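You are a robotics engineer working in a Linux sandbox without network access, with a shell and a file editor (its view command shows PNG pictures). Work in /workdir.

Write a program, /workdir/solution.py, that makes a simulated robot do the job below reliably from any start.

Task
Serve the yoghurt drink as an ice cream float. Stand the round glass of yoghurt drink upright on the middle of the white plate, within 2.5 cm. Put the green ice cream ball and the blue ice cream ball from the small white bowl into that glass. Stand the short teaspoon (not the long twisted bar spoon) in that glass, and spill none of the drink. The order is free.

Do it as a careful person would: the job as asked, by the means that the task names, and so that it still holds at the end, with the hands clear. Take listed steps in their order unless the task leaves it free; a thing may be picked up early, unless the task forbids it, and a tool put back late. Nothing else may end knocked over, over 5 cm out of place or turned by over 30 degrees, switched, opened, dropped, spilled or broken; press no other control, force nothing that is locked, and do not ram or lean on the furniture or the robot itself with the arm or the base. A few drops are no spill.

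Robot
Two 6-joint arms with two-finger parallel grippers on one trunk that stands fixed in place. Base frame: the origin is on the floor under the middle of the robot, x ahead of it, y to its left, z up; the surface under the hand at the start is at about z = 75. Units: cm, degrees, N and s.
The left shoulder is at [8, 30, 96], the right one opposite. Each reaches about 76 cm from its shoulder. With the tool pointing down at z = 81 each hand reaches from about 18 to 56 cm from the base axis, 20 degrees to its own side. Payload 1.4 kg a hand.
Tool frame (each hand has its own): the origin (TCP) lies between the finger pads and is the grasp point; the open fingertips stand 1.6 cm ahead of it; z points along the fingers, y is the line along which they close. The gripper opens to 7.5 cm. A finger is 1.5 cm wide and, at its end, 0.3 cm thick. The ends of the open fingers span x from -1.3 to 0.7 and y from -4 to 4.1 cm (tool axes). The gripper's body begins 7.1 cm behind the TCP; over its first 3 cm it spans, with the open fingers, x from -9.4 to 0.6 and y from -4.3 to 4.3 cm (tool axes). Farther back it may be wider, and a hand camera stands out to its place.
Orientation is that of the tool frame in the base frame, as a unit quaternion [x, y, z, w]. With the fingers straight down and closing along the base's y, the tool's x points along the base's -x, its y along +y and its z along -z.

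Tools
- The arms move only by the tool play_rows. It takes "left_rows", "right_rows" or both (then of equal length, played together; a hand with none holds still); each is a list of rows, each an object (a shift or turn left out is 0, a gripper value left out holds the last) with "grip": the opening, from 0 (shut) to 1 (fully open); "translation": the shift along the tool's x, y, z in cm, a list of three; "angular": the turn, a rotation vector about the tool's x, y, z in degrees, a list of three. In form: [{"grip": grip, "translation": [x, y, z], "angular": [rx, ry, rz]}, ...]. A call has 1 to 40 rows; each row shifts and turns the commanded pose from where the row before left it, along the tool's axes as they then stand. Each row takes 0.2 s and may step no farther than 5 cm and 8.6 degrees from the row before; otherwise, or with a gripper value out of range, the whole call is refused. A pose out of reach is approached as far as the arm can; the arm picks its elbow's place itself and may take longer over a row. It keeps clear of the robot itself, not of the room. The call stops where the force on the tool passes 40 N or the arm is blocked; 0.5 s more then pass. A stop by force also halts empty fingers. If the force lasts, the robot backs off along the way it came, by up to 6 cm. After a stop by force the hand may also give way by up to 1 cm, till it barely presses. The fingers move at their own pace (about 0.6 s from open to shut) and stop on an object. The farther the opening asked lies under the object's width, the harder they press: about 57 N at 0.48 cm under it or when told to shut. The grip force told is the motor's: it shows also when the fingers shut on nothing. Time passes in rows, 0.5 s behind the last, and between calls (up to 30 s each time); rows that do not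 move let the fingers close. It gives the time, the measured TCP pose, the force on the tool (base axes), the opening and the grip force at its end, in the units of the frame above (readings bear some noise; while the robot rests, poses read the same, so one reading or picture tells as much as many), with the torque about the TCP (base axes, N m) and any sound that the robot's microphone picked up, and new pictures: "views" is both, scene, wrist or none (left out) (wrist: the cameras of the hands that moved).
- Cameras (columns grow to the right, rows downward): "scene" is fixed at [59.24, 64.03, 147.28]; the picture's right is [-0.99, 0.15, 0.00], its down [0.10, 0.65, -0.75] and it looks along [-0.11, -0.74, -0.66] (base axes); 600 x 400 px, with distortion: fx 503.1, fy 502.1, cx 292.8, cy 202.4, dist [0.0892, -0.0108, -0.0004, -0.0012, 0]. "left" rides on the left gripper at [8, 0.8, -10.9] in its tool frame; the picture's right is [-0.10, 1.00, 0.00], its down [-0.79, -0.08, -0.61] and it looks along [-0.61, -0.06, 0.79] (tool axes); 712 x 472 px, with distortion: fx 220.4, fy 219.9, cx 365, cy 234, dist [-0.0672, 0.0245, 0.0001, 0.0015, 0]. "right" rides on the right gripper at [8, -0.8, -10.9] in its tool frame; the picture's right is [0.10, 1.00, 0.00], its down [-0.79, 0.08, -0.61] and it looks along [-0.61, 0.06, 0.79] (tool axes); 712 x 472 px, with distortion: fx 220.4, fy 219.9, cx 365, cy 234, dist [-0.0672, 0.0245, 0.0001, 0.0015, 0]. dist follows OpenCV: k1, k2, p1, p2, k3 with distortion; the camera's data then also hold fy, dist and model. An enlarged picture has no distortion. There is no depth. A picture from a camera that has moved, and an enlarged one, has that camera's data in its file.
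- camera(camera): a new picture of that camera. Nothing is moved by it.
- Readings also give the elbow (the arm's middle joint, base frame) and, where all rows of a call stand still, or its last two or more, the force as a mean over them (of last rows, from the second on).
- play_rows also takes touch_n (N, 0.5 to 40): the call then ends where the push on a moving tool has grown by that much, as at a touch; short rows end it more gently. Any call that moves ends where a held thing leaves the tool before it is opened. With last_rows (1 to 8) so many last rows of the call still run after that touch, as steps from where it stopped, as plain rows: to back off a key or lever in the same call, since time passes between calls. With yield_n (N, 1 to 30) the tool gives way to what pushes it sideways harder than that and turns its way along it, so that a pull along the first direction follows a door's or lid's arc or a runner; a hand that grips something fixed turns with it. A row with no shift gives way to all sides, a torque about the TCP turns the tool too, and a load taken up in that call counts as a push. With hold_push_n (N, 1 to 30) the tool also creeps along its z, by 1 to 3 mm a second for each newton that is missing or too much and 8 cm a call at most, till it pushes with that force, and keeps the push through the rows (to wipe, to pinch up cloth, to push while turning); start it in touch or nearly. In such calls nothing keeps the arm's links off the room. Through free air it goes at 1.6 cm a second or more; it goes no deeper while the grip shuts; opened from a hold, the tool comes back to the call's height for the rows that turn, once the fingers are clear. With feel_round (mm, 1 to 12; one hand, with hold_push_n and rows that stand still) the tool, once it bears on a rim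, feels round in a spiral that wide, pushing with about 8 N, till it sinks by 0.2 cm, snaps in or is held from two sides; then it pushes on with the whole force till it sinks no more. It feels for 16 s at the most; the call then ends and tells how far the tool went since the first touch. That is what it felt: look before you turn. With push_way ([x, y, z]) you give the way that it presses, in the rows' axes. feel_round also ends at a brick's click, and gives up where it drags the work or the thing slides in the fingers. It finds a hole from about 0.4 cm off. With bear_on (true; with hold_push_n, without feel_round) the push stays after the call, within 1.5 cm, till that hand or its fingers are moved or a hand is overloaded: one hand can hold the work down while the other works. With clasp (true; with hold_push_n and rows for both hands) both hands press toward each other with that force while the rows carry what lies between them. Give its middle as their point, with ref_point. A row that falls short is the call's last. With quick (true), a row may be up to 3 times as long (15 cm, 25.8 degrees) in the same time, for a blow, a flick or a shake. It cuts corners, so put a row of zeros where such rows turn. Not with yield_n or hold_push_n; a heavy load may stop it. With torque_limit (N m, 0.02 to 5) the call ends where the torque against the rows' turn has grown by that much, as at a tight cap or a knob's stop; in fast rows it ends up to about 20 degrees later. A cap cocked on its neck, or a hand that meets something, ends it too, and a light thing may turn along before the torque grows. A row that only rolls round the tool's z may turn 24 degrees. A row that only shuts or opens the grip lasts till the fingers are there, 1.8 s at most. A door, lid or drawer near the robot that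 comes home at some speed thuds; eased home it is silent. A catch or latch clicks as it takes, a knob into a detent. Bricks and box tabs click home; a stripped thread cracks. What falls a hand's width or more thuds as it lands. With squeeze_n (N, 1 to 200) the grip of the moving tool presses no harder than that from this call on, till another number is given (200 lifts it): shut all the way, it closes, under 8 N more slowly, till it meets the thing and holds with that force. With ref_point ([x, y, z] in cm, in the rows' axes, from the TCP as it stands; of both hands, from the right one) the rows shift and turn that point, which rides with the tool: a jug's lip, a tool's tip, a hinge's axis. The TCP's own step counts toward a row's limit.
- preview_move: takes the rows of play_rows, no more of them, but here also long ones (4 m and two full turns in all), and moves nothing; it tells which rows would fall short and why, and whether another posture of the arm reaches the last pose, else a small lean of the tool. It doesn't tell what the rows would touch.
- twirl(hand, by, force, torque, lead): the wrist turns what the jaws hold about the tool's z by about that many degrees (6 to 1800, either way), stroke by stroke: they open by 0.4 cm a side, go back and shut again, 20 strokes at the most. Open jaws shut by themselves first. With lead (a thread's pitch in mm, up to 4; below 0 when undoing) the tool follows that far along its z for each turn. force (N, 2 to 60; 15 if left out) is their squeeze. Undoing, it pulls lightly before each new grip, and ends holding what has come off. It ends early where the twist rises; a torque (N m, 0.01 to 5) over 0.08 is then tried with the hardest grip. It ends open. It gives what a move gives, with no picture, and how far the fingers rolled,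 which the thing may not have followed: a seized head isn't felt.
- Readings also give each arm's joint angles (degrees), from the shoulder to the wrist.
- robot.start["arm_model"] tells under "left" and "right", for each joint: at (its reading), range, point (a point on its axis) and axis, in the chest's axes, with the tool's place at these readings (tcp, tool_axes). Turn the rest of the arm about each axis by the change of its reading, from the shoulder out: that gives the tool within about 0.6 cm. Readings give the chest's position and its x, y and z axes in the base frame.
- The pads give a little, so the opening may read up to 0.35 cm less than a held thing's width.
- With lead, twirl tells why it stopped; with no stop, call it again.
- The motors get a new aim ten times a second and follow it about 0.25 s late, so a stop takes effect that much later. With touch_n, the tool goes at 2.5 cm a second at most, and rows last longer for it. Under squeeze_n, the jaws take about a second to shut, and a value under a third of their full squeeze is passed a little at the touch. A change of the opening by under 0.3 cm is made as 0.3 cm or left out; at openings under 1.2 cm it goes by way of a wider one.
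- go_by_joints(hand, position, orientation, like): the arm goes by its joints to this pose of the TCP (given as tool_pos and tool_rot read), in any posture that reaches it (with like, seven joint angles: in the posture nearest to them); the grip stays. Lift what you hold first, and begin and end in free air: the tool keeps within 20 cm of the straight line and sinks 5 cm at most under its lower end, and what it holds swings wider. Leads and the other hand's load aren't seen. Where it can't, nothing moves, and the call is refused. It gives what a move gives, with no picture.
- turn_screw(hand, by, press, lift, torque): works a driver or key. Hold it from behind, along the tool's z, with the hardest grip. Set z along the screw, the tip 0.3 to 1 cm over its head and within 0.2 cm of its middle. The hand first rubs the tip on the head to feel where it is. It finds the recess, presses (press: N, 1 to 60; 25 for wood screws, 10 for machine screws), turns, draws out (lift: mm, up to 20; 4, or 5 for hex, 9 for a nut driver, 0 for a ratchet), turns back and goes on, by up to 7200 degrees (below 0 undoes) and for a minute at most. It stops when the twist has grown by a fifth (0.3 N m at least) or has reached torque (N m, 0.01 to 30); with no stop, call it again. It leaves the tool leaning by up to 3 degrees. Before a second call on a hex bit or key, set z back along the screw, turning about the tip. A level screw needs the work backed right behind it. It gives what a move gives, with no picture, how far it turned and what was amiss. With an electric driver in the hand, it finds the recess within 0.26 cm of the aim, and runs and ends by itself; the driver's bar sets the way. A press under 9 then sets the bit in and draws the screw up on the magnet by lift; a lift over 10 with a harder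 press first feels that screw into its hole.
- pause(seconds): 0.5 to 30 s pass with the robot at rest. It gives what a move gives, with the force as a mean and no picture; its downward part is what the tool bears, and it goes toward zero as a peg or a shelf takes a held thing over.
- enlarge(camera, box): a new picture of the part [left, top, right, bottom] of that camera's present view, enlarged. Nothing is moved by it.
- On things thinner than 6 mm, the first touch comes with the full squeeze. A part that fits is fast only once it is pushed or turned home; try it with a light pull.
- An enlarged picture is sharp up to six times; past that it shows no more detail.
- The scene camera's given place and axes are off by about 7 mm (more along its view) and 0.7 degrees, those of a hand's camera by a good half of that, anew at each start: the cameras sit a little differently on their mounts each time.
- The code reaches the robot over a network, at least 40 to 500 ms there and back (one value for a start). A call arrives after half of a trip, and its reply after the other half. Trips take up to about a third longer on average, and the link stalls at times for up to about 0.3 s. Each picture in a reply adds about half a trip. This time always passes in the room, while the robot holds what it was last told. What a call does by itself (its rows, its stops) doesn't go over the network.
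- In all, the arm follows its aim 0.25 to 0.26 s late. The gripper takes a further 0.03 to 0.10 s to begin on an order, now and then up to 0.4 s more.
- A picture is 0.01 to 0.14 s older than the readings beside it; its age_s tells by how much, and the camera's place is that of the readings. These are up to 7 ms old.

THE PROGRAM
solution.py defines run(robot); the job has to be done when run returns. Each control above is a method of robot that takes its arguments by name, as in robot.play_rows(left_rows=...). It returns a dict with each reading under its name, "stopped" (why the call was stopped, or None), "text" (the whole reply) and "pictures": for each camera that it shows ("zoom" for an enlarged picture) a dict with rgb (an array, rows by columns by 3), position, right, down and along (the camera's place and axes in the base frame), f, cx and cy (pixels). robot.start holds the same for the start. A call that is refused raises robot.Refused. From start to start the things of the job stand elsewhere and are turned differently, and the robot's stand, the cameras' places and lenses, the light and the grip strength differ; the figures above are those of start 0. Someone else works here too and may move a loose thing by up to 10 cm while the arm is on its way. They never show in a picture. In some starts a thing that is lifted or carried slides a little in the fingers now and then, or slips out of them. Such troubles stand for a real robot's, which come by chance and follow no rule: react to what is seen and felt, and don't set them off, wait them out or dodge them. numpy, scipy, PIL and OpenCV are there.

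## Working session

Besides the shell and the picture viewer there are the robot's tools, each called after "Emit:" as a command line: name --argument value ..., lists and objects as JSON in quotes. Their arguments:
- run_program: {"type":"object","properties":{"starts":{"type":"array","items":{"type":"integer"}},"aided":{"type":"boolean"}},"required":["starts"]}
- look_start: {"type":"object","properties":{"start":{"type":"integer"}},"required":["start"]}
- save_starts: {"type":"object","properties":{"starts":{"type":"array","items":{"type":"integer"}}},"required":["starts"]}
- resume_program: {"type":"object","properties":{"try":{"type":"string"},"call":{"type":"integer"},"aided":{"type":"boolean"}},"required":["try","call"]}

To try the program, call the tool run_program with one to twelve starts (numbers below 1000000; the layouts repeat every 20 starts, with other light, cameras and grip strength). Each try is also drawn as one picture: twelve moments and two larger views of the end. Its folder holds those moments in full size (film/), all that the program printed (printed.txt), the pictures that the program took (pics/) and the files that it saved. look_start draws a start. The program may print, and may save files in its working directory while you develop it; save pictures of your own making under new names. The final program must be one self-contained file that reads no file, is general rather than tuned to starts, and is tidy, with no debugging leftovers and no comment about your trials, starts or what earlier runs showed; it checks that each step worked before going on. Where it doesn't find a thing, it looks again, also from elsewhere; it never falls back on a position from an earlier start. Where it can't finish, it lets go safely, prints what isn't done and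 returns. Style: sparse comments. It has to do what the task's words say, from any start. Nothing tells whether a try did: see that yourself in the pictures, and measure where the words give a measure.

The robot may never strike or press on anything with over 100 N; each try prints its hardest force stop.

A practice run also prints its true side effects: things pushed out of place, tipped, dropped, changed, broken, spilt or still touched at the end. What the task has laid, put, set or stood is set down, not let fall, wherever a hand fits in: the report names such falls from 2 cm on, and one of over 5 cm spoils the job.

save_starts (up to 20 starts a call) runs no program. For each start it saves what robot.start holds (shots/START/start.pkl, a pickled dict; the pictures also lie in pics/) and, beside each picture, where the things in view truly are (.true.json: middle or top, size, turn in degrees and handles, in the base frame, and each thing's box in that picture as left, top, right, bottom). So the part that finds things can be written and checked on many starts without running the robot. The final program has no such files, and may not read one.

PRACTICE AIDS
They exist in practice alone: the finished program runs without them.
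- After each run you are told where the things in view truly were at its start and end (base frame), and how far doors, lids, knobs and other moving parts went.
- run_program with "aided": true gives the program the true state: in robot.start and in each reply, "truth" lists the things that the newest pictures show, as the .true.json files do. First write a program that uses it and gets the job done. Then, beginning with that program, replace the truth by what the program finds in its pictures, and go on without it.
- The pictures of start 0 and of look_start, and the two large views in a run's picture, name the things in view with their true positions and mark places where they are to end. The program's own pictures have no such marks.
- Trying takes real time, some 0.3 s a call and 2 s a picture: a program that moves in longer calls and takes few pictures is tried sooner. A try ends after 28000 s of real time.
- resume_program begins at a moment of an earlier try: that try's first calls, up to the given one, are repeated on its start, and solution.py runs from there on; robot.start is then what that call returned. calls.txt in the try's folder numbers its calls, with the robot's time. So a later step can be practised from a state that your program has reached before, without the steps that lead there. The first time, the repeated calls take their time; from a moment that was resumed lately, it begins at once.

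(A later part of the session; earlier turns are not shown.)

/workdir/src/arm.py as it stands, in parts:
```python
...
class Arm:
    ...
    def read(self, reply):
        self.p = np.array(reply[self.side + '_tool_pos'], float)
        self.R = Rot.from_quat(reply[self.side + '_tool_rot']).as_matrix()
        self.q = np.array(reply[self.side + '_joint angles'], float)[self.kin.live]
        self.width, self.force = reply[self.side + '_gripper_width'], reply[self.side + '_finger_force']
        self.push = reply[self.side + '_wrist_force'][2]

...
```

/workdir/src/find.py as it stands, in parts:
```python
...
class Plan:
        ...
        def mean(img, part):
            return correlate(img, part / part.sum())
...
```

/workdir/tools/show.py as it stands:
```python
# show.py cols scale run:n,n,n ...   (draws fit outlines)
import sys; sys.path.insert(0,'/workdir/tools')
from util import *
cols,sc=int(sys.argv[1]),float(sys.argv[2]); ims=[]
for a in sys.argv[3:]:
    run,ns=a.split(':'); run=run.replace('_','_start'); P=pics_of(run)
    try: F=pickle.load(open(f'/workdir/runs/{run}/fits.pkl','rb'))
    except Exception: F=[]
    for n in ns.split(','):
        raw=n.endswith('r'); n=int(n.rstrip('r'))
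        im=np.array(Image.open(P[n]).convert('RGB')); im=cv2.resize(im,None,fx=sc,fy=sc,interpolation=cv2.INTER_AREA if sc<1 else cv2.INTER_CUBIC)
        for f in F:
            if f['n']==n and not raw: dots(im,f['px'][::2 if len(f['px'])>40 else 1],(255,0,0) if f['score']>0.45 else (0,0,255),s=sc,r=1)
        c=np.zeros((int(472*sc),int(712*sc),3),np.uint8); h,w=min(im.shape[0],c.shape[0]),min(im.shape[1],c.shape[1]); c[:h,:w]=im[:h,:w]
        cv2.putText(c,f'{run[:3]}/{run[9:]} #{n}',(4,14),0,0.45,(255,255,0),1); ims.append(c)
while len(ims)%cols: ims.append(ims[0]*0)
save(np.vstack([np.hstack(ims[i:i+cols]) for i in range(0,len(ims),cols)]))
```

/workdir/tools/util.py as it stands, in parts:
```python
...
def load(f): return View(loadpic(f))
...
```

View /tmp/a.png

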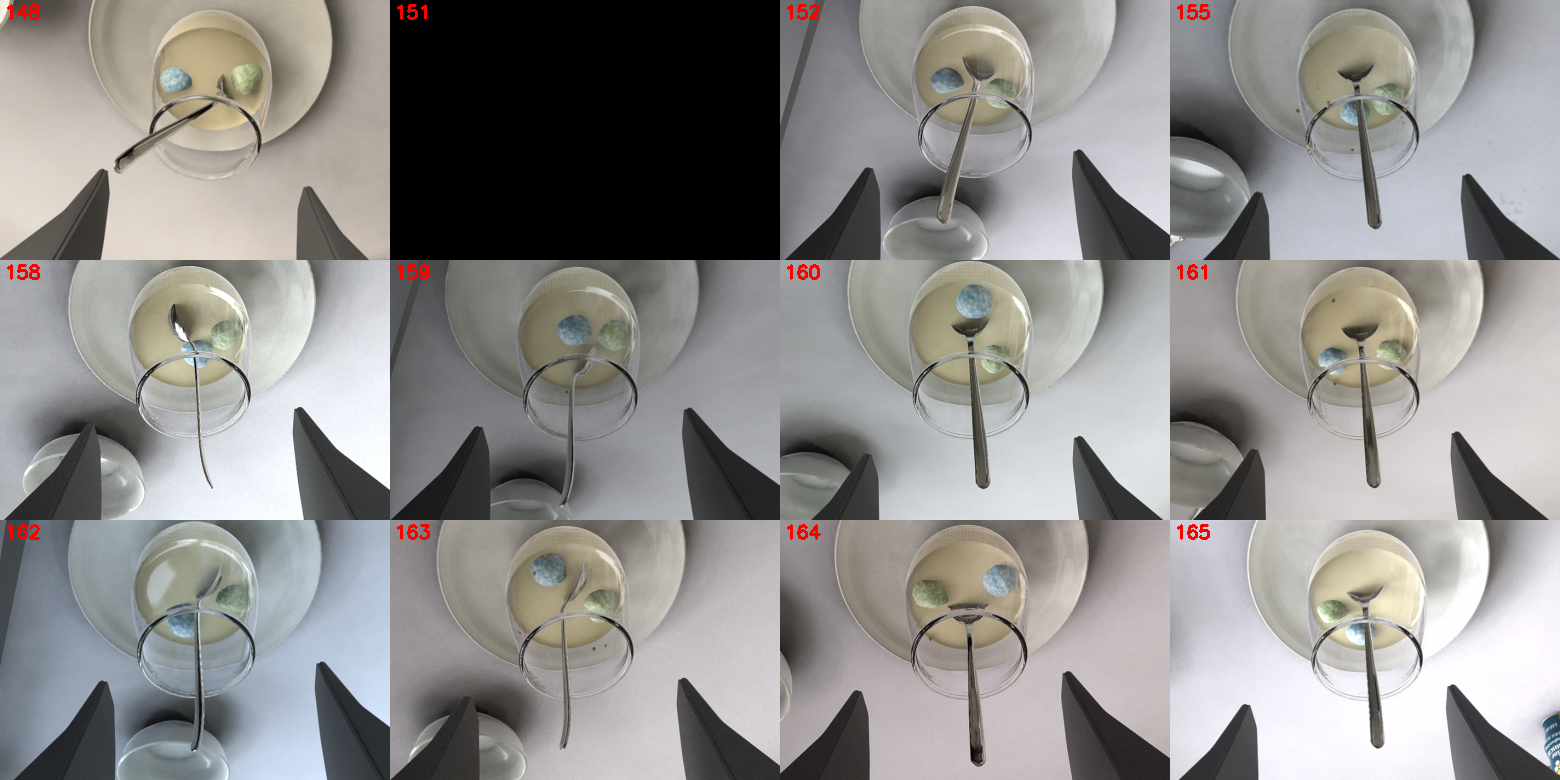

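View /workdir/runs/059_start151/film.png

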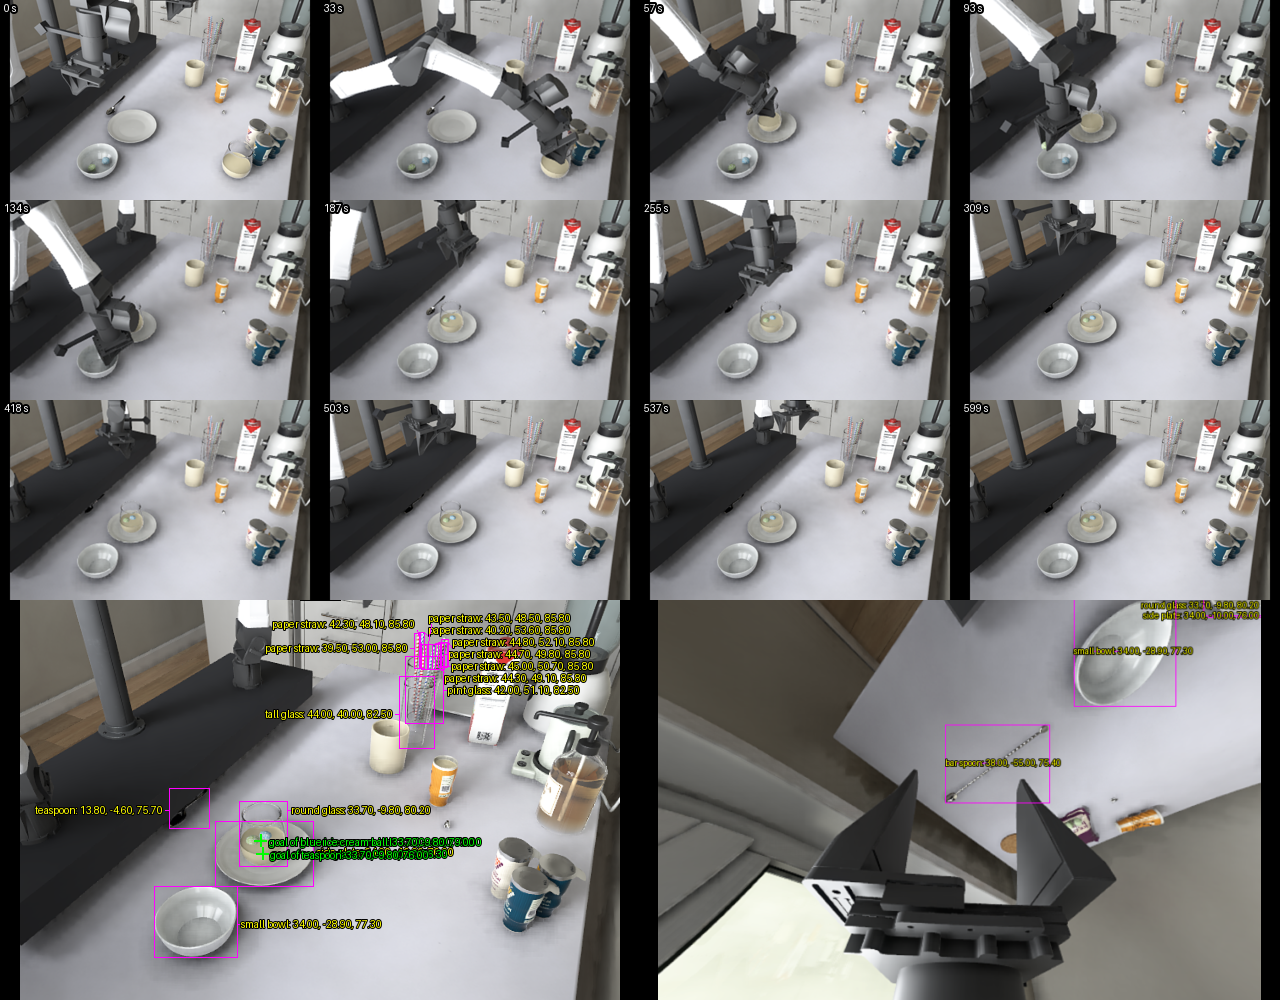

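```bash
cd /workdir && grep -n "spoon\|trouble\|place" runs/059_start159/moves.txt | grep -v guess | cut -c1-150 | head -70; echo; grep -n "set down\|off the middle\|fit plate\|held" runs/059_start152/moves.txt | cut -c1-150
```

```text
33:[27 56s] trouble the right arm halted: stopped in row 4 (right hand): the held thing left the tool; the commanded pose is now the measured one
210:[149 275s] fit spoon [46.76  7.03 75.  ] -174 score 0.58 d=[ 0.46 -0.37  0.  ] -1 tcp [43.5   8.98 91.88]
219:[157 304s] fit spoon [46.88  7.03 75.  ] -174 score 0.59 d=[ 0.58 -0.37  0.  ] -1 tcp [43.32  8.97 91.79]
230:[166 341s] fit spoon [46.83  7.03 75.  ] -174 score 0.58 d=[ 0.53 -0.37  0.  ] -1 tcp [43.67  8.99 91.69]
241:[175 381s] fit spoon [46.83  7.03 75.  ] -174 score 0.6 d=[ 0.53 -0.37  0.  ] -1 tcp [43.66  9.02 91.65]
249:[181 404s] fit spoon [46.76  6.91 75.  ] -174 score 0.6 d=[ 0.46 -0.49  0.  ] -1 tcp [43.41  9.   91.69]
257:[187 427s] fit spoon [47.01  7.16 75.  ] -174 score 0.59 d=[ 0.71 -0.24  0.  ] -1 tcp [43.34  8.75 91.69]
265:[193 452s] fit spoon [46.76  7.03 75.  ] -174 score 0.58 d=[ 0.46 -0.37  0.  ] -1 tcp [43.29  9.   91.64]
270:[196 466s] fit spoon [47.05  6.95 75.  ] -174 score 0.56 d=[ 0.75 -0.45  0.  ] -1 tcp [ 37.29  12.42 101.51]
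273:[200 477s] fit spoon [46.46  7.41 75.  ] -179 score 0.62 d=[0.16 0.01 0.  ] -6 tcp [46.35  6.78 85.65]
274:[200 477s] spoon plan left (-1, -12, 1, 0, False)
275:[200 477s] place (array([42.46,  7.41, 75.  ]), array([-0.48, -0.87,  0.  ]))
277:[202 481s] fit spoon [46.28  7.48 75.  ] -174 score 0.62 d=[-0.02  0.08  0.  ] -1 tcp [46.85  7.34 81.15]
284:[208 490s] spoon touch [-0.13  0.05  0.39]
303:[227 520s] fit spoon [43.46  7.66 75.  ] -114 score 0.58 d=[0.16 0.06 0.3 ] -2 tcp [39.31  9.43 91.05]
306:[229 526s] fit spoon [17.77  4.48 75.  ] -144 score 0.59 d=[-25.53  -3.12   0.3 ] -32 tcp [24.12  2.2  92.29]
309:[231 534s] fit spoon [17.76  4.18 75.97] -144 score 0.6 d=[-25.54  -3.42   1.27] -32 tcp [19.4   7.62 91.46]
313:[235 546s] fit spoon [15.44  1.73 75.  ] -129 score 0.6 d=[-27.86  -5.87   0.3 ] -17 tcp [20.58  6.93 87.89]
314:[235 546s] spoon plan left (-3.9, 24, 1, 11, False)
315:[235 546s] trouble the teaspoon is out of reach
318:[237 556s] fit spoon [17.78  3.72 76.03] -144 score 0.6 d=[-25.52  -3.88   1.33] -32 tcp [17.1   4.98 91.15]
322:[241 569s] fit spoon [15.32  1.25 75.  ] -126 score 0.6 d=[-27.98  -6.35   0.3 ] -14 tcp [20.67  6.37 88.04]
323:[241 569s] spoon plan left (-3.9, 24, 1, 11, False)
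324:[241 569s] trouble the teaspoon is out of reach
327:[243 579s] fit spoon [17.76  3.7  75.96] -144 score 0.6 d=[-25.54  -3.9    1.26] -32 tcp [16.9   4.51 91.15]
330:[245 584s] fit spoon [17.78  3.98 76.03] -144 score 0.58 d=[-25.52  -3.62   1.33] -32 tcp [18.96  6.8  91.46]
333:[247 590s] fit spoon [17.84  4.27 76.13] -144 score 0.57 d=[-25.46  -3.33   1.43] -32 tcp [22.92  2.57 92.2 ]
336:[249 598s] fit spoon [17.68  3.96 76.  ] -144 score 0.57 d=[-25.62  -3.64   1.3 ] -32 tcp [19.31  7.54 91.4 ]
339:[251 602s] fit spoon [18.4   4.74 75.  ] -150 score 0.51 d=[-24.9   -2.86   0.3 ] -38 tcp [25.88  2.73 91.97]
342:[253 611s] fit spoon [17.65  4.07 75.92] -144 score 0.59 d=[-25.65  -3.53   1.22] -32 tcp [19.8   8.2  91.39]
348:[259 634s] fit spoon [43.63  7.96 75.  ] -114 score 0.6 d=[0.33 0.36 0.3 ] -2 tcp [40.55  9.02 91.56]
355:[265 656s] fit spoon [43.31  8.06 75.  ] -114 score 0.67 d=[0.01 0.46 0.3 ] -2 tcp [41.    4.01 92.41]
361:[272 676s] fit spoon [42.93  7.56 75.  ] -114 score 0.75 d=[-0.37 -0.04  0.3 ] -2 tcp [44.4  11.89 86.76]
362:[272 676s] spoon plan left (-3.9, 25, 1, 0, True)
363:[272 676s] place None
365:[274 679s] fit spoon [42.76  7.51 75.  ] -115 score 0.81 d=[-0.54 -0.09  0.3 ] -3 tcp [45.11 11.16 80.39]
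374:[282 689s] spoon touch [ 0.05 -0.04  0.14]
379:[286 703s]    TRUE spoon [24.8, 5.6, 93.0] yaw 70.0 tilt 95 [85.9, 100.2]
383:[289 706s]    TRUE spoon [26.7, 0.7, 93.1] yaw 68.0 tilt 95 [85.9, 100.2]
393:[298 718s]    TRUE spoon [27.1, -2.5, 88.4] yaw 67.0 tilt 95 [81.3, 95.6]
400:[304 726s] spoon in [ 0.12 -0.2   0.71]
401:[305 726s]    TRUE spoon [27.1, -2.0, 82.9] yaw 68.0 tilt 95 [75.7, 90.0]
407:[310 734s] afloat [0.77, 0.72] ['blue', 'glass', 'green', 'spoon']

13:[8 20s] fit plate [26.32  6.67 75.37] tilt [0.7 1.4] score 0.71  d=[-0.08 -0.93  0.37] tcp [23.84  8.4  91.72]
26:[20 36s] held [ 7.32 -0.16  3.82] [-0.88  0.02 -0.48]
33:[26 47s] held [ 7.29 -0.13  3.9 ] [-0.9   0.01 -0.44]
36:[28 50s] held [ 7.35 -0.09  3.79] [-0.91  0.   -0.4 ]
39:[30 53s] held [ 7.4  -0.03  3.82] [-0.92 -0.03 -0.38]
42:[32 56s] held [ 7.43 -0.03  3.62] [-0.95 -0.03 -0.32]
45:[34 59s] held [7.47 0.01 3.39] [-0.96 -0.05 -0.26]
46:[34 59s] fit plate [26.1   7.26 75.67] tilt [ 1.1 -0.5] score 0.7  d=[-0.3  -0.34  0.67] tcp [26.94  7.7  87.39]
58:[45 72s] set down True [-0.27 -0.32  0.16]
65:[50 83s] fit plate [26.64  6.9  75.54] tilt [-0.5  1. ] score 0.76  d=[ 0.24 -0.7   0.54] tcp [22.7  11.17 92.09]
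66:[50 83s] off the middle [-0.05 -1.54  0.66]
70:[52 86s] fit plate [26.67  7.29 75.28] tilt [-1.  -0.3] score 0.73  d=[ 0.27 -0.31  0.28] tcp [24.   15.22 89.92]
71:[52 86s] off the middle [-0.32 -1.38  0.44]
120:[85 144s] fit plate [26.54  6.81 75.01] tilt [ 0.5 -0.5] score 0.76  d=[ 0.14 -0.79  0.01] tcp [23.89  0.92 91.93]
121:[85 144s] off the middle [-0.38 -1.89  1.01]
125:[87 148s] fit plate [26.42  6.8  75.27] tilt [1.1 0.2] score 0.87  d=[ 0.02 -0.8   0.27] tcp [26.66  2.69 92.99]
126:[87 148s] off the middle [-0.1  -1.81  0.83]
168:[117 195s] fit plate [26.26  6.85 74.91] tilt [ 0.6 -0.6] score 0.74  d=[-0.14 -0.75 -0.09] tcp [23.83  1.09 91.61]
169:[117 195s] off the middle [-0.29 -1.88  1.07]
173:[119 199s] fit plate [26.29  7.01 74.96] tilt [1.2 0.2] score 0.76  d=[-0.11 -0.59 -0.04] tcp [26.68 -5.33 89.49]
174:[119 199s] off the middle [-0.14 -1.77  0.62]
309:[234 516s] fit plate [26.16  7.16 75.51] tilt [-0.2 -0.9] score 0.69  d=[-0.24 -0.44  0.51] tcp [22.87  9.58 93.44]
310:[234 516s] off the middle [-0.46 -1.41  0.84]
```

```bash
cd /workdir && sed -n 40,66p runs/059_start152/moves.txt | cut -c1-160; python3 tools/show.py 2 1.0 059_159:227,229,235,265
```

```text
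    . 31 l n=8 p=[35.72  6.36 88.75] lag=[-0.2   0.26 -1.05] [1.6 2.5 1.3] F=[3.0, -2.9, -5.9] w=6.95 32.5  
[32 56s] fit glass [35.65  5.25 80.57] tilt [ 0.9 -0.5] score 0.56  d=[-0.25 -0.55  1.97] tcp [35.72  6.31 88.77]
[32 56s] held [ 7.43 -0.03  3.62] [-0.95 -0.03 -0.32]
    . 33 l n=8 p=[27.03  7.74 87.34] lag=[ 0.16  0.32 -0.8 ] [2.  1.8 1.8] F=[5.0, -1.1, -5.2] w=6.95 32.1  
[34 59s] fit glass [26.53  6.42 79.3 ] tilt [-0.6 -0.7] score 0.54  d=[-0.47 -0.68  2.  ] tcp [26.94  7.7  87.39]
[34 59s] held [7.47 0.01 3.39] [-0.96 -0.05 -0.26]
[34 59s] fit plate [26.1   7.26 75.67] tilt [ 1.1 -0.5] score 0.7  d=[-0.3  -0.34  0.67] tcp [26.94  7.7  87.39]
    . 35 l n=3 p=[26.57  8.68 87.57] lag=[ 0.09  0.2  -0.57] [2.  1.1 1.5] F=[0.0, 0.9, 2.1] w=6.95 32.4  
    . 36 l n=2 p=[26.59  8.83 87.06] lag=[ 0.07  0.28 -0.68] [2.  1.1 1.4] F=[-0.9, -0.1, 0.4] w=6.95 32.6  
    . 37 l n=2 p=[26.66  8.79 86.68] lag=[ 0.11  0.26 -0.66] [1.8 0.8 1.3] F=[-0.4, -1.2, -0.8] w=6.95 32.7  
    . 38 l n=2 p=[26.71  8.78 86.36] lag=[ 0.17  0.25 -0.58] [1.8 0.9 1.3] F=[-0.9, 0.1, -0.7] w=6.95 32.6  
    . 39 l n=2 p=[26.72  8.76 86.06] lag=[ 0.22  0.22 -0.48] [1.8 0.7 1.5] F=[0.4, -1.0, -0.4] w=6.95 32.4  
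    . 40 l n=2 p=[26.64  8.77 85.62] lag=[ 0.19  0.2  -0.52] [1.9 0.7 1.3] F=[0.7, 1.3, -0.6] w=6.95 32.7  
    . 41 l n=2 p=[26.68  8.74 85.25] lag=[ 0.23  0.16 -0.49] [1.8 0.6 1.3] F=[0.6, 1.7, 0.2] w=6.95 31.8  
    . 42 l n=2 p=[26.6   8.77 84.83] lag=[ 0.18  0.16 -0.51] [1.9 0.8 1.4] F=[0.7, 0.4, 0.7] w=6.95 32.2  
    . 43 l n=2 p=[26.56  8.78 84.64] lag=[ 0.11  0.15 -0.3 ] [1.4 0.6 1. ] F=[0.5, 0.8, 1.5] w=6.95 32.5  
    . 44 l n=2 p=[26.46  8.65 84.6 ] lag=[-0.04  0.01  0.06] [0.3 0.3 0.2] F=[-1.7, 1.2, 3.0] w=6.95 32.4  
    . 45 l n=2 p=[26.37  8.48 84.53] lag=[-0.13 -0.16  0.39] [-0.6 -0.  -0.5] F=[-1.4, 0.2, 4.7] w=6.95 32.6  
[45 72s] set down True [-0.27 -0.32  0.16]
    . 46 l n=4 p=[26.32  8.44 84.57] lag=[-0.18 -0.2   0.43] [-0.7  0.1 -0.8] F=[-0.4, -1.0, -0.3] w=7.5 0.1  
    . 47 l n=5 p=[26.38  9.68 86.31] lag=[-0.21  0.04 -0.33] [0.4 0.6 0. ] F=[-0.2, -2.1, -2.7] w=7.5 0.1  
    . 48 l n=4 p=[26.7  12.6  91.47] lag=[-0.13 -0.03 -0.17] [ 0.5  0.3 -0.2] F=[3.2, 1.1, -1.3] w=7.5 0.1  
    . 49 l n=21 p=[22.69 11.19 92.1 ] lag=[-0.12  0.2  -0.43] [ 0.3  0.6 -0.2] F=[1.3, 0.1, -2.0] w=7.5 0.0  
[50 83s] fit glass [26.59  5.36 76.21] tilt [ 2.1 -0.5] score 0.64  d=[ 0.39 -0.64  0.61] tcp [22.7  11.17 92.09]
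[50 83s] afloat [0.0, 0.0] ['glass']
[50 83s] fit plate [26.64  6.9  75.54] tilt [-0.5  1. ] score 0.76  d=[ 0.24 -0.7   0.54] tcp [22.7  11.17 92.09]
[50 83s] off the middle [-0.05 -1.54  0.66]
```

View /tmp/a.png

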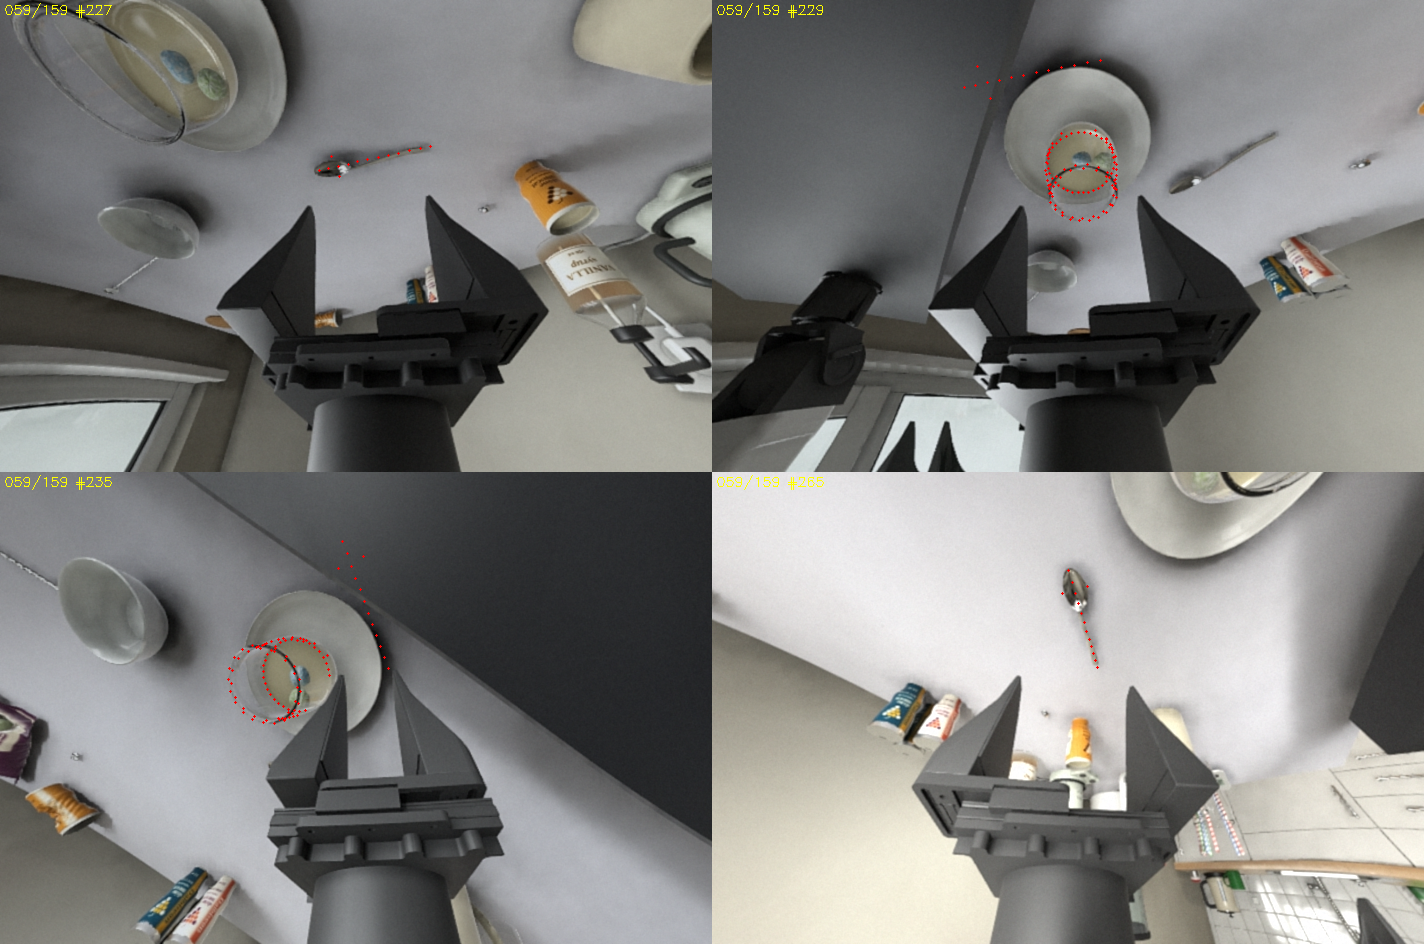

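```bash
cd /workdir && cat > /tmp/f1.py <<'E'
import glob,pickle,numpy as np,collections
np.set_printoptions(precision=1,suppress=True)
true=[];false=[]
for d in sorted(glob.glob('runs/0[45]*')):
    try: F=pickle.load(open(d+'/fits.pkl','rb'))
    except Exception: continue
    for f in F:
        if f['name']!='spoon' or not f['truth'].get('spoon'): continue
        t=f['truth']['spoon']; c=np.array(t['centre']); e=np.linalg.norm(f['foot'][:2]-c[:2])
        h=np.radians(f['heading']); way=np.array([np.cos(h),np.sin(h),0])
        pts=f['foot']+0.7*np.array([0,0,1])+np.linspace(-7,7,15)[:,None]*way
        eye=f['p']; ov=pts+(eye-pts)*np.clip((84-pts[:,2:])/(eye[2]-pts[:,2:]),0,1)
        hid=(16-np.minimum(pts[:,0]+1,ov[:,0])>-0.5)
        dh=abs((f['heading']-t['yaw']+180)%360-180)
        rec=(round(f['score'],2),d[5:],f['n'],f['foot'][:2],round(hid[-5:].mean(),1),round(hid.mean(),1),c[2],round(f['tcp'][2]))
        (true if e<4.5 and dh<25 else false).append(rec)
print(len(true),len(false))
print('false',*sorted([r for r in false if r[0]>0.42],key=lambda r:-r[0])[:45],sep='\n')
print('true hidden',*sorted([r for r in true if r[5]>0.05],key=lambda r:r[0])[:25],sep='\n')
s=np.array([r[0] for r in true if r[5]==0 and r[6]<76 and r[7]>88]); print(len(s),np.percentile(s,[0,2,5,10,25,50]).round(2).tolist())
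E
python3 /tmp/f1.py
```

```text
575 184
false
(0.78, '051_start145', 109, array([20.8, 27.2]), np.float64(0.0), np.float64(0.0), np.float64(75.7), 102)
(0.71, '051_start145', 83, array([22.3, 28.9]), np.float64(0.0), np.float64(0.0), np.float64(75.7), 101)
(0.64, '051_start145', 202, array([27.4, 29.5]), np.float64(0.0), np.float64(0.0), np.float64(75.7), 113)
(0.61, '052_start152', 190, array([17.7,  8.6]), np.float64(1.0), np.float64(0.4), np.float64(75.7), 88)
(0.6, '059_start159', 231, array([17.8,  4.2]), np.float64(1.0), np.float64(0.3), np.float64(75.7), 91)
(0.6, '059_start159', 235, array([15.4,  1.7]), np.float64(1.0), np.float64(0.5), np.float64(75.7), 88)
(0.6, '059_start159', 237, array([17.8,  3.7]), np.float64(1.0), np.float64(0.3), np.float64(75.7), 91)
(0.6, '059_start159', 241, array([15.3,  1.3]), np.float64(1.0), np.float64(0.6), np.float64(75.7), 88)
(0.6, '059_start159', 243, array([17.8,  3.7]), np.float64(1.0), np.float64(0.3), np.float64(75.7), 91)
(0.59, '059_start159', 229, array([17.8,  4.5]), np.float64(1.0), np.float64(0.3), np.float64(75.7), 92)
(0.59, '059_start159', 253, array([17.6,  4.1]), np.float64(1.0), np.float64(0.3), np.float64(75.7), 91)
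(0.58, '059_start159', 245, array([17.8,  4. ]), np.float64(1.0), np.float64(0.3), np.float64(75.7), 91)
(0.57, '059_start159', 247, array([17.8,  4.3]), np.float64(1.0), np.float64(0.3), np.float64(75.7), 92)
(0.57, '059_start159', 249, array([17.7,  4. ]), np.float64(1.0), np.float64(0.3), np.float64(75.7), 91)
(0.56, '052_start152', 166, array([18. , 10.2]), np.float64(0.8), np.float64(0.3), np.float64(75.7), 92)
(0.56, '052_start152', 226, array([18.6, 10.8]), np.float64(1.0), np.float64(0.3), np.float64(75.7), 92)
(0.55, '052_start152', 162, array([18.1,  9.4]), np.float64(0.8), np.float64(0.3), np.float64(75.7), 93)
(0.55, '052_start152', 170, array([17.4,  8.1]), np.float64(1.0), np.float64(0.4), np.float64(75.7), 88)
(0.55, '052_start152', 230, array([18.1, 10.2]), np.float64(1.0), np.float64(0.3), np.float64(75.7), 88)
(0.55, '052_start152', 247, array([18.6, 10.7]), np.float64(1.0), np.float64(0.3), np.float64(75.7), 92)
(0.53, '052_start152', 174, array([18.2, 11.9]), np.float64(0.8), np.float64(0.3), np.float64(75.7), 82)
(0.53, '052_start152', 186, array([18.2, 10.3]), np.float64(0.8), np.float64(0.3), np.float64(75.7), 92)
(0.53, '052_start152', 232, array([18.5, 12.5]), np.float64(0.8), np.float64(0.3), np.float64(75.7), 88)
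(0.52, '051_start145', 123, array([22.3, 30.9]), np.float64(0.0), np.float64(0.0), np.float64(75.7), 112)
(0.52, '052_start152', 194, array([17.9, 11.5]), np.float64(0.8), np.float64(0.3), np.float64(75.7), 82)
(0.52, '052_start152', 206, array([18. , 10.8]), np.float64(0.8), np.float64(0.3), np.float64(75.7), 92)
(0.52, '052_start152', 212, array([18. , 11.8]), np.float64(0.8), np.float64(0.3), np.float64(75.7), 82)
(0.51, '052_start152', 192, array([17.6, 10.9]), np.float64(0.8), np.float64(0.3), np.float64(75.7), 88)
(0.51, '052_start152', 234, array([18.1, 11.7]), np.float64(0.8), np.float64(0.3), np.float64(75.7), 82)
(0.51, '059_start159', 251, array([18.4,  4.7]), np.float64(0.8), np.float64(0.3), np.float64(75.7), 92)
(0.49, '052_start152', 172, array([17.6, 10.7]), np.float64(0.8), np.float64(0.3), np.float64(75.7), 88)
(0.49, '052_start152', 210, array([18. , 11.8]), np.float64(0.8), np.float64(0.3), np.float64(75.7), 88)
(0.47, '057_start155', 77, array([18.6, 41.7]), np.float64(1.0), np.float64(1.0), np.float64(76.9), 103)
(0.46, '043_start120', 227, array([ 15.2, -45.6]), np.float64(1.0), np.float64(0.6), np.float64(77.0), 101)
(0.43, '059_start160', 125, array([44. , 22.7]), np.float64(0.0), np.float64(0.0), np.float64(75.7), 91)
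true hidden
(0.68, '052_start149', 172, array([18.9, 15.9]), np.float64(0.4), np.float64(0.1), np.float64(75.7), 81)
(0.69, '052_start149', 166, array([19.3, 16.4]), np.float64(0.2), np.float64(0.1), np.float64(75.7), 92)
(0.73, '052_start149', 170, array([18.9, 15.8]), np.float64(0.4), np.float64(0.1), np.float64(75.7), 87)
182 [0.27, 0.51, 0.56, 0.58, 0.62, 0.74]
```

```bash
cd /workdir && cat > /tmp/g1.py <<'E'
import sys,glob,pickle,numpy as np
np.set_printoptions(precision=2,suppress=True)
for d in sys.argv[1:]:
    d=glob.glob('runs/'+d)[0]
    F=pickle.load(open(d+'/fits.pkl','rb'))
    for f in F:
        if f['name']=='glass' and f['n']<60:
            t=f['truth']['glass']
            print(f['n'],'w',f['width'],'pitch %.1f'%np.degrees(np.arccos(-f['tool'][2,2])),'hd %.0f'%np.degrees(np.arctan2(f['tool'][1,2],f['tool'][0,2])),'tilt',np.degrees(f['tilt']),'true',t['centre'],'tilt',t['tilt'],'tcp',f['tcp'],'sc %.2f'%f['score'])
E
python3 /tmp/g1.py 059_start152; sed -n 20,40p runs/059_start152/moves.txt | cut -c1-160; python3 tools/show.py 3 0.75 059_152:20,26,28,30,32,34
```

```text
10 w 7.5 pitch 62.6 hd -23 tilt [2.62 1.9 ] true [70.2, 4.1, 79.6] tilt 0 tcp [60.53  6.9  90.91] sc 0.74
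12 w 7.5 pitch 63.0 hd -23 tilt [2.84 2.1 ] true [70.2, 4.1, 79.6] tilt 0 tcp [64.59  6.27 87.44] sc 0.74
14 w 7.5 pitch 63.8 hd -23 tilt [2.88 1.92] true [70.2, 4.1, 79.6] tilt 0 tcp [67.7   5.   86.12] sc 0.68
16 w 7.5 pitch 64.2 hd -23 tilt [2.62 1.79] true [70.3, 4.0, 79.6] tilt 0 tcp [69.99  3.69 84.86] sc 0.69
19 w 6.96 pitch 64.2 hd -23 tilt [2.66 1.72] true [70.4, 4.2, 79.6] tilt 0 tcp [70.03  3.54 84.54] sc 0.69
20 w 6.96 pitch 64.2 hd -23 tilt [2.73 1.77] true [70.4, 4.2, 79.6] tilt 0 tcp [70.03  3.54 84.54] sc 0.69
26 w 6.95 pitch 64.7 hd -34 tilt [ 2.33 -0.62] true [61.6, 4.7, 83.7] tilt 4 tcp [61.25  4.27 88.83] sc 0.63
28 w 6.95 pitch 67.3 hd -50 tilt [ 2.28 -0.8 ] true [52.9, 4.6, 83.4] tilt 7 tcp [52.5   4.58 88.33] sc 0.62
30 w 6.95 pitch 69.7 hd -64 tilt [2.05 0.45] true [44.3, 5.2, 83.6] tilt 10 tcp [44.01  5.49 88.31] sc 0.61
32 w 6.95 pitch 71.9 hd -79 tilt [ 0.87 -0.47] true [35.9, 5.8, 84.3] tilt 13 tcp [35.72  6.31 88.77] sc 0.56
34 w 6.95 pitch 74.1 hd -93 tilt [-0.58 -0.69] true [27.0, 7.1, 83.2] tilt 16 tcp [26.94  7.7  87.39] sc 0.54
50 w 7.5 pitch 16.3 hd -50 tilt [ 2.11 -0.52] true [26.2, 6.0, 80.2] tilt 0 tcp [22.7  11.17 92.09] sc 0.64
52 w 7.5 pitch 36.5 hd -75 tilt [2.69 0.87] true [26.2, 6.0, 80.2] tilt 0 tcp [24.   15.22 89.92] sc 0.75
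    . 15 l n=6 p=[69.96  3.68 84.82] lag=[ 0.14 -0.18  1.17] [-0.9 -1.1 -0.1] F=[-12.6, 5.3, 2.4] w=7.5 0.1  
[16 32s] fit glass [69.86  3.5  76.28] tilt [2.6 1.8] score 0.69  d=[-0.44 -0.5   1.28] tcp [69.99  3.69 84.86]
    . 17 l n=3 p=[69.99  3.57 84.5 ] lag=[ 0.27 -0.11  1.21] [-0.9 -1.  -0.1] F=[-3.6, 2.5, 1.8] w=7.5 0.1  
    . 18 l n=6 p=[70.    3.56 84.51] lag=[ 0.28 -0.12  1.22] [-0.8 -1.1 -0.2] F=[-2.7, 1.2, 2.1] w=6.96 33.1  
[19 36s] fit glass [69.92  3.63 76.29] tilt [2.7 1.7] score 0.69  d=[-0.48 -0.57  1.29] tcp [70.03  3.54 84.54]
[20 36s] fit glass [69.92  3.63 76.29] tilt [2.7 1.8] score 0.69  d=[-0.48 -0.57  1.29] tcp [70.03  3.54 84.54]
[20 36s] held [ 7.32 -0.16  3.82] [-0.88  0.02 -0.48]
    . 21 l n=6 p=[69.35  3.89 84.69] lag=[ 0.09  0.01 -1.1 ] [-0.1  0.5 -0.2] F=[7.6, -3.1, -2.6] w=6.95 32.1  
    . 22 l n=6 p=[68.51  4.2  84.87] lag=[-0.94  0.46 -3.42] [ 1.5  4.5 -0.1] F=[12.3, -4.8, -3.3] w=6.95 32.4  
    . 23 l n=6 p=[69.28  3.92 86.42] lag=[-1.17  0.62 -4.37] [ 2.3  5.8 -0.1] F=[-2.5, 1.3, -3.2] w=6.95 32.8  
    . 24 l n=3 p=[69.73  3.74 87.87] lag=[-0.99  0.6  -4.24] [2.3 5.4 0. ] F=[8.2, -4.3, -5.8] w=6.95 32.8  
    . 25 l n=8 p=[61.22  4.26 88.84] lag=[-0.81  0.56 -3.14] [1.9 5.1 0.9] F=[8.8, -3.6, -3.8] w=6.95 32.6  
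[26 47s] fit glass [61.48  4.09 80.57] tilt [ 2.3 -0.6] score 0.63  d=[-0.12 -0.61  1.77] tcp [61.25  4.27 88.83]
[26 47s] held [ 7.29 -0.13  3.9 ] [-0.9   0.01 -0.44]
    . 27 l n=8 p=[52.58  4.73 88.3 ] lag=[-0.74  0.36 -2.59] [1.8 4.7 0.9] F=[4.5, -1.7, -3.4] w=6.95 32.8  
[28 50s] fit glass [52.76  4.16 80.07] tilt [ 2.3 -0.8] score 0.62  d=[-0.14 -0.44  1.87] tcp [52.5   4.58 88.33]
[28 50s] held [ 7.35 -0.09  3.79] [-0.91  0.   -0.4 ]
    . 29 l n=8 p=[44.    5.52 88.31] lag=[-0.6   0.34 -2.02] [1.9 4.2 1.2] F=[4.4, -2.1, -3.5] w=6.95 31.9  
[30 53s] fit glass [44.09  4.73 80.02] tilt [2.1 0.4] score 0.61  d=[-0.21 -0.47  1.92] tcp [44.01  5.49 88.31]
[30 53s] held [ 7.4  -0.03  3.82] [-0.92 -0.03 -0.38]
    . 31 l n=8 p=[35.72  6.36 88.75] lag=[-0.2   0.26 -1.05] [1.6 2.5 1.3] F=[3.0, -2.9, -5.9] w=6.95 32.5  
```

View /tmp/a.png

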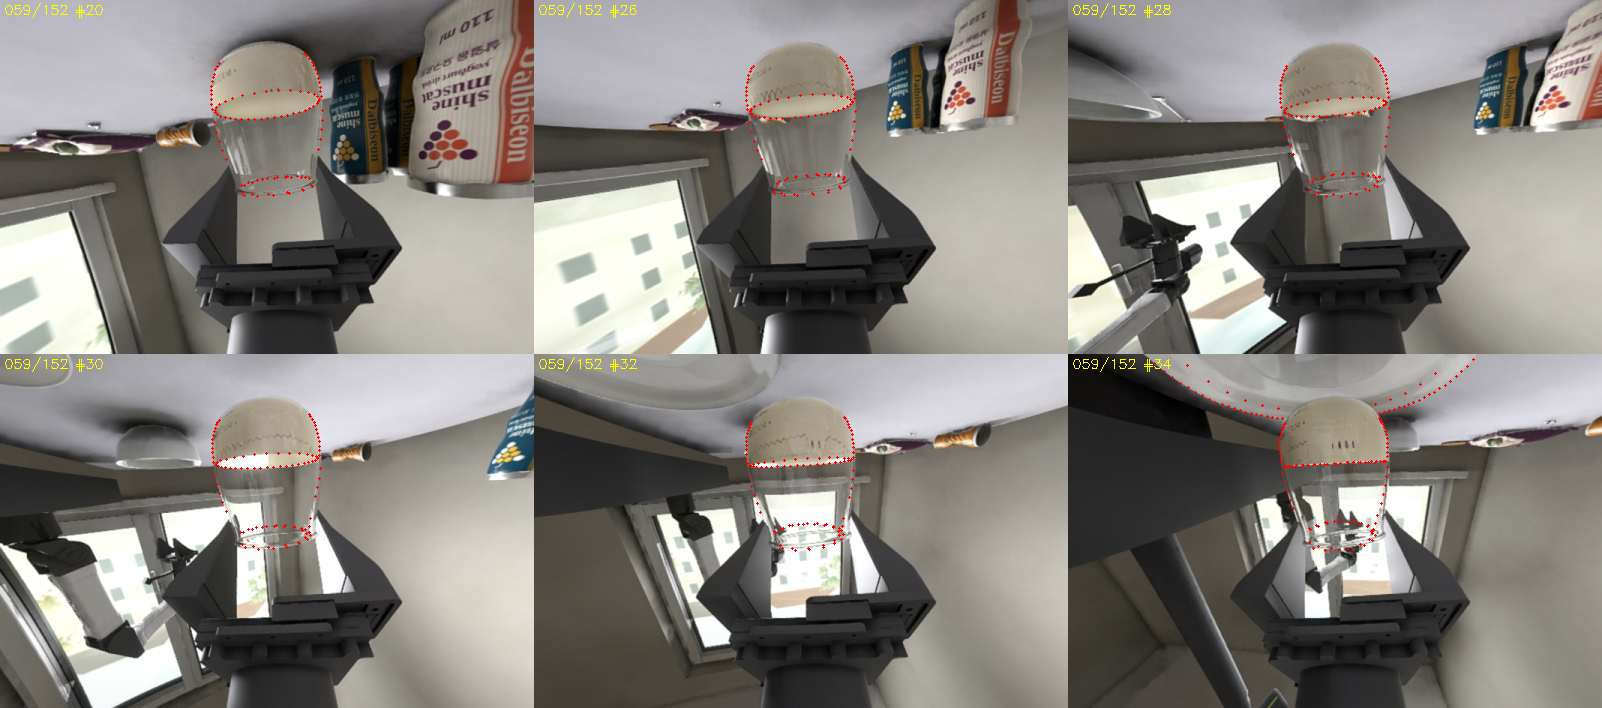

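```bash
cd /workdir && cat > /tmp/g2.py <<'E'
import sys,glob,pickle,numpy as np,re
np.set_printoptions(precision=2,suppress=True)
for d in sorted(glob.glob('runs/0[345]*')):
    try: F=pickle.load(open(d+'/fits.pkl','rb'))
    except Exception: continue
    H=[f for f in F if f['name']=='glass' and 5.5<f['width']<7.4 and f['truth']['glass']]
    if not H: continue
    txt=open(d+'/moves.txt').read()
    print(d[5:],'slip' if 'left the tool' in txt.split('afloat')[0] else '    ',' '.join('%d/%.0f'%(f['truth']['glass']['tilt'],np.degrees(np.arccos(-f['tool'][2,2]))) for f in H[1:12]))
E
python3 /tmp/g2.py | tail -70
```

```text
034_start43      0/71 2/71 2/72 3/72 2/71
034_start44      0/55 2/54 2/55 4/56
034_start45      0/55 2/55 3/55 3/55
034_start46      0/61 3/61 5/62 5/62 5/62 4/61
034_start47      0/70 3/70 3/70 3/71 3/70
034_start49      0/49 3/50 4/50 4/50 3/50
036_start48      0/49 3/50 3/51 4/52 5/53
036_start50      0/55 2/53 4/53 5/54 6/55 7/56
036_start51 slip 0/55 2/55 0/45 0/45 2/45 2/45 3/46
036_start53      0/58 2/58 2/58 3/58 6/60
036_start55      0/58 2/58 2/58 2/57 3/58
036_start56      0/61 1/61 1/60 2/58 2/58
038_start40      1/55 2/56 2/55 1/53 2/54
038_start41      0/49 2/50 2/50 2/50 1/49
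038_start42      0/58 3/59 6/61 5/60 7/62 5/62
038_start52 slip 1/58 2/58 1/45 1/45 2/46 2/45 3/47 4/48
038_start54      1/52 2/52 3/53 3/54 4/54 3/53
038_start57      0/58 2/58 3/58 4/57 4/57
038_start58      1/58 3/58 2/57 3/58 4/58
038_start59 slip 0/52 0/45 0/45 1/46 1/46 3/48 5/49 6/50 5/49
041_start112      0/61 2/62 4/62 5/63 7/64 6/64 6/65
041_start114      1/52 2/53 3/53 3/53 2/53 0/52
041_start117      1/55 2/55 2/55 2/54 3/54
043_start120      0/58 3/58 1/57 2/56 1/55
043_start121 slip 0/48 0/46 0/46 1/47 2/47 2/48
043_start122      0/54 1/54 1/53 3/55 3/55 5/56
043_start123 slip 0/67 0/67 4/68 0/45 0/45 2/46 1/43 3/42
043_start124      0/55 2/55 2/55 3/55
043_start125      0/55 1/55 1/54 0/54
043_start126      0/58 3/58 4/58 4/59 5/60 6/61
043_start127 slip 0/70 0/67 0/67 3/67 3/68 5/68 5/68
043_start128      0/46 3/46 3/46 3/46 3/46
043_start129      1/47 1/48 1/48 0/48 3/49
043_start130      0/61 3/62 6/64 8/65 10/66 11/67
043_start131      1/52 1/52 3/53 4/53 4/53
044_start120      0/57 2/58 0/56 1/57 0/56
044_start121      0/49 1/50 1/50 1/50 2/51
044_start128      1/45 2/46 2/46 2/46 2/46 2/46
050_start136      0/64 3/65 3/65 4/65 3/65
050_start140 slip 0/58 0/46 0/46 1/47 1/47 2/47 3/47
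050_start141 slip 0/48 0/46 0/46 2/47 2/47 2/46
050_start142      0/54 2/55 4/56 4/56 5/57 6/58
050_start143      0/70 3/70 3/70 3/70 3/70
050_start144      0/55 1/54 3/56 3/56
050_start145      0/55 2/55 1/54 2/53
050_start146      0/61 3/62 4/62 5/63 6/63 5/63
052_start148      0/49 3/49 3/49 4/50 3/48
052_start149      0/45 1/45 0/45 1/45 1/46
052_start150      0/58 2/58 4/58 6/59 7/61 8/61
052_start152      0/61 3/61 3/60 5/62 7/64 8/64
052_start153      0/57 2/58 5/59 7/60 8/61
052_start154      0/52 2/53 3/54 3/54 2/53 2/52
052_start155 slip 0/58 0/58 0/58 3/58 3/59 4/60 5/60
052_start156      0/64 1/64 2/64 2/65 2/64
052_start157      0/55 1/56 2/56 3/56 3/56
059_start148      0/52 2/53 2/53 3/53 3/54
059_start151      0/55 3/56 3/55 3/55 4/54
059_start152      0/64 4/65 7/67 10/70 13/72 16/74
059_start155 slip 0/64 0/58 0/58 0/49 0/49 1/50 2/50 2/50
059_start158      1/61 3/61 3/61 3/61 4/61
059_start159 slip 0/61 0/55 0/55 3/56 4/57 6/58 6/58 7/57 8/54 8/53 7/51
059_start160      0/61 3/61 4/62 4/62 4/62
059_start161      0/55 1/55 1/56 2/56 2/56
059_start162      0/61 3/62 4/62 5/63 5/64 5/64
059_start163      0/70 4/71 4/71 4/71 4/71
059_start164      0/58 2/58 2/59 3/59
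059_start165      0/58 3/58 3/58 2/56
```

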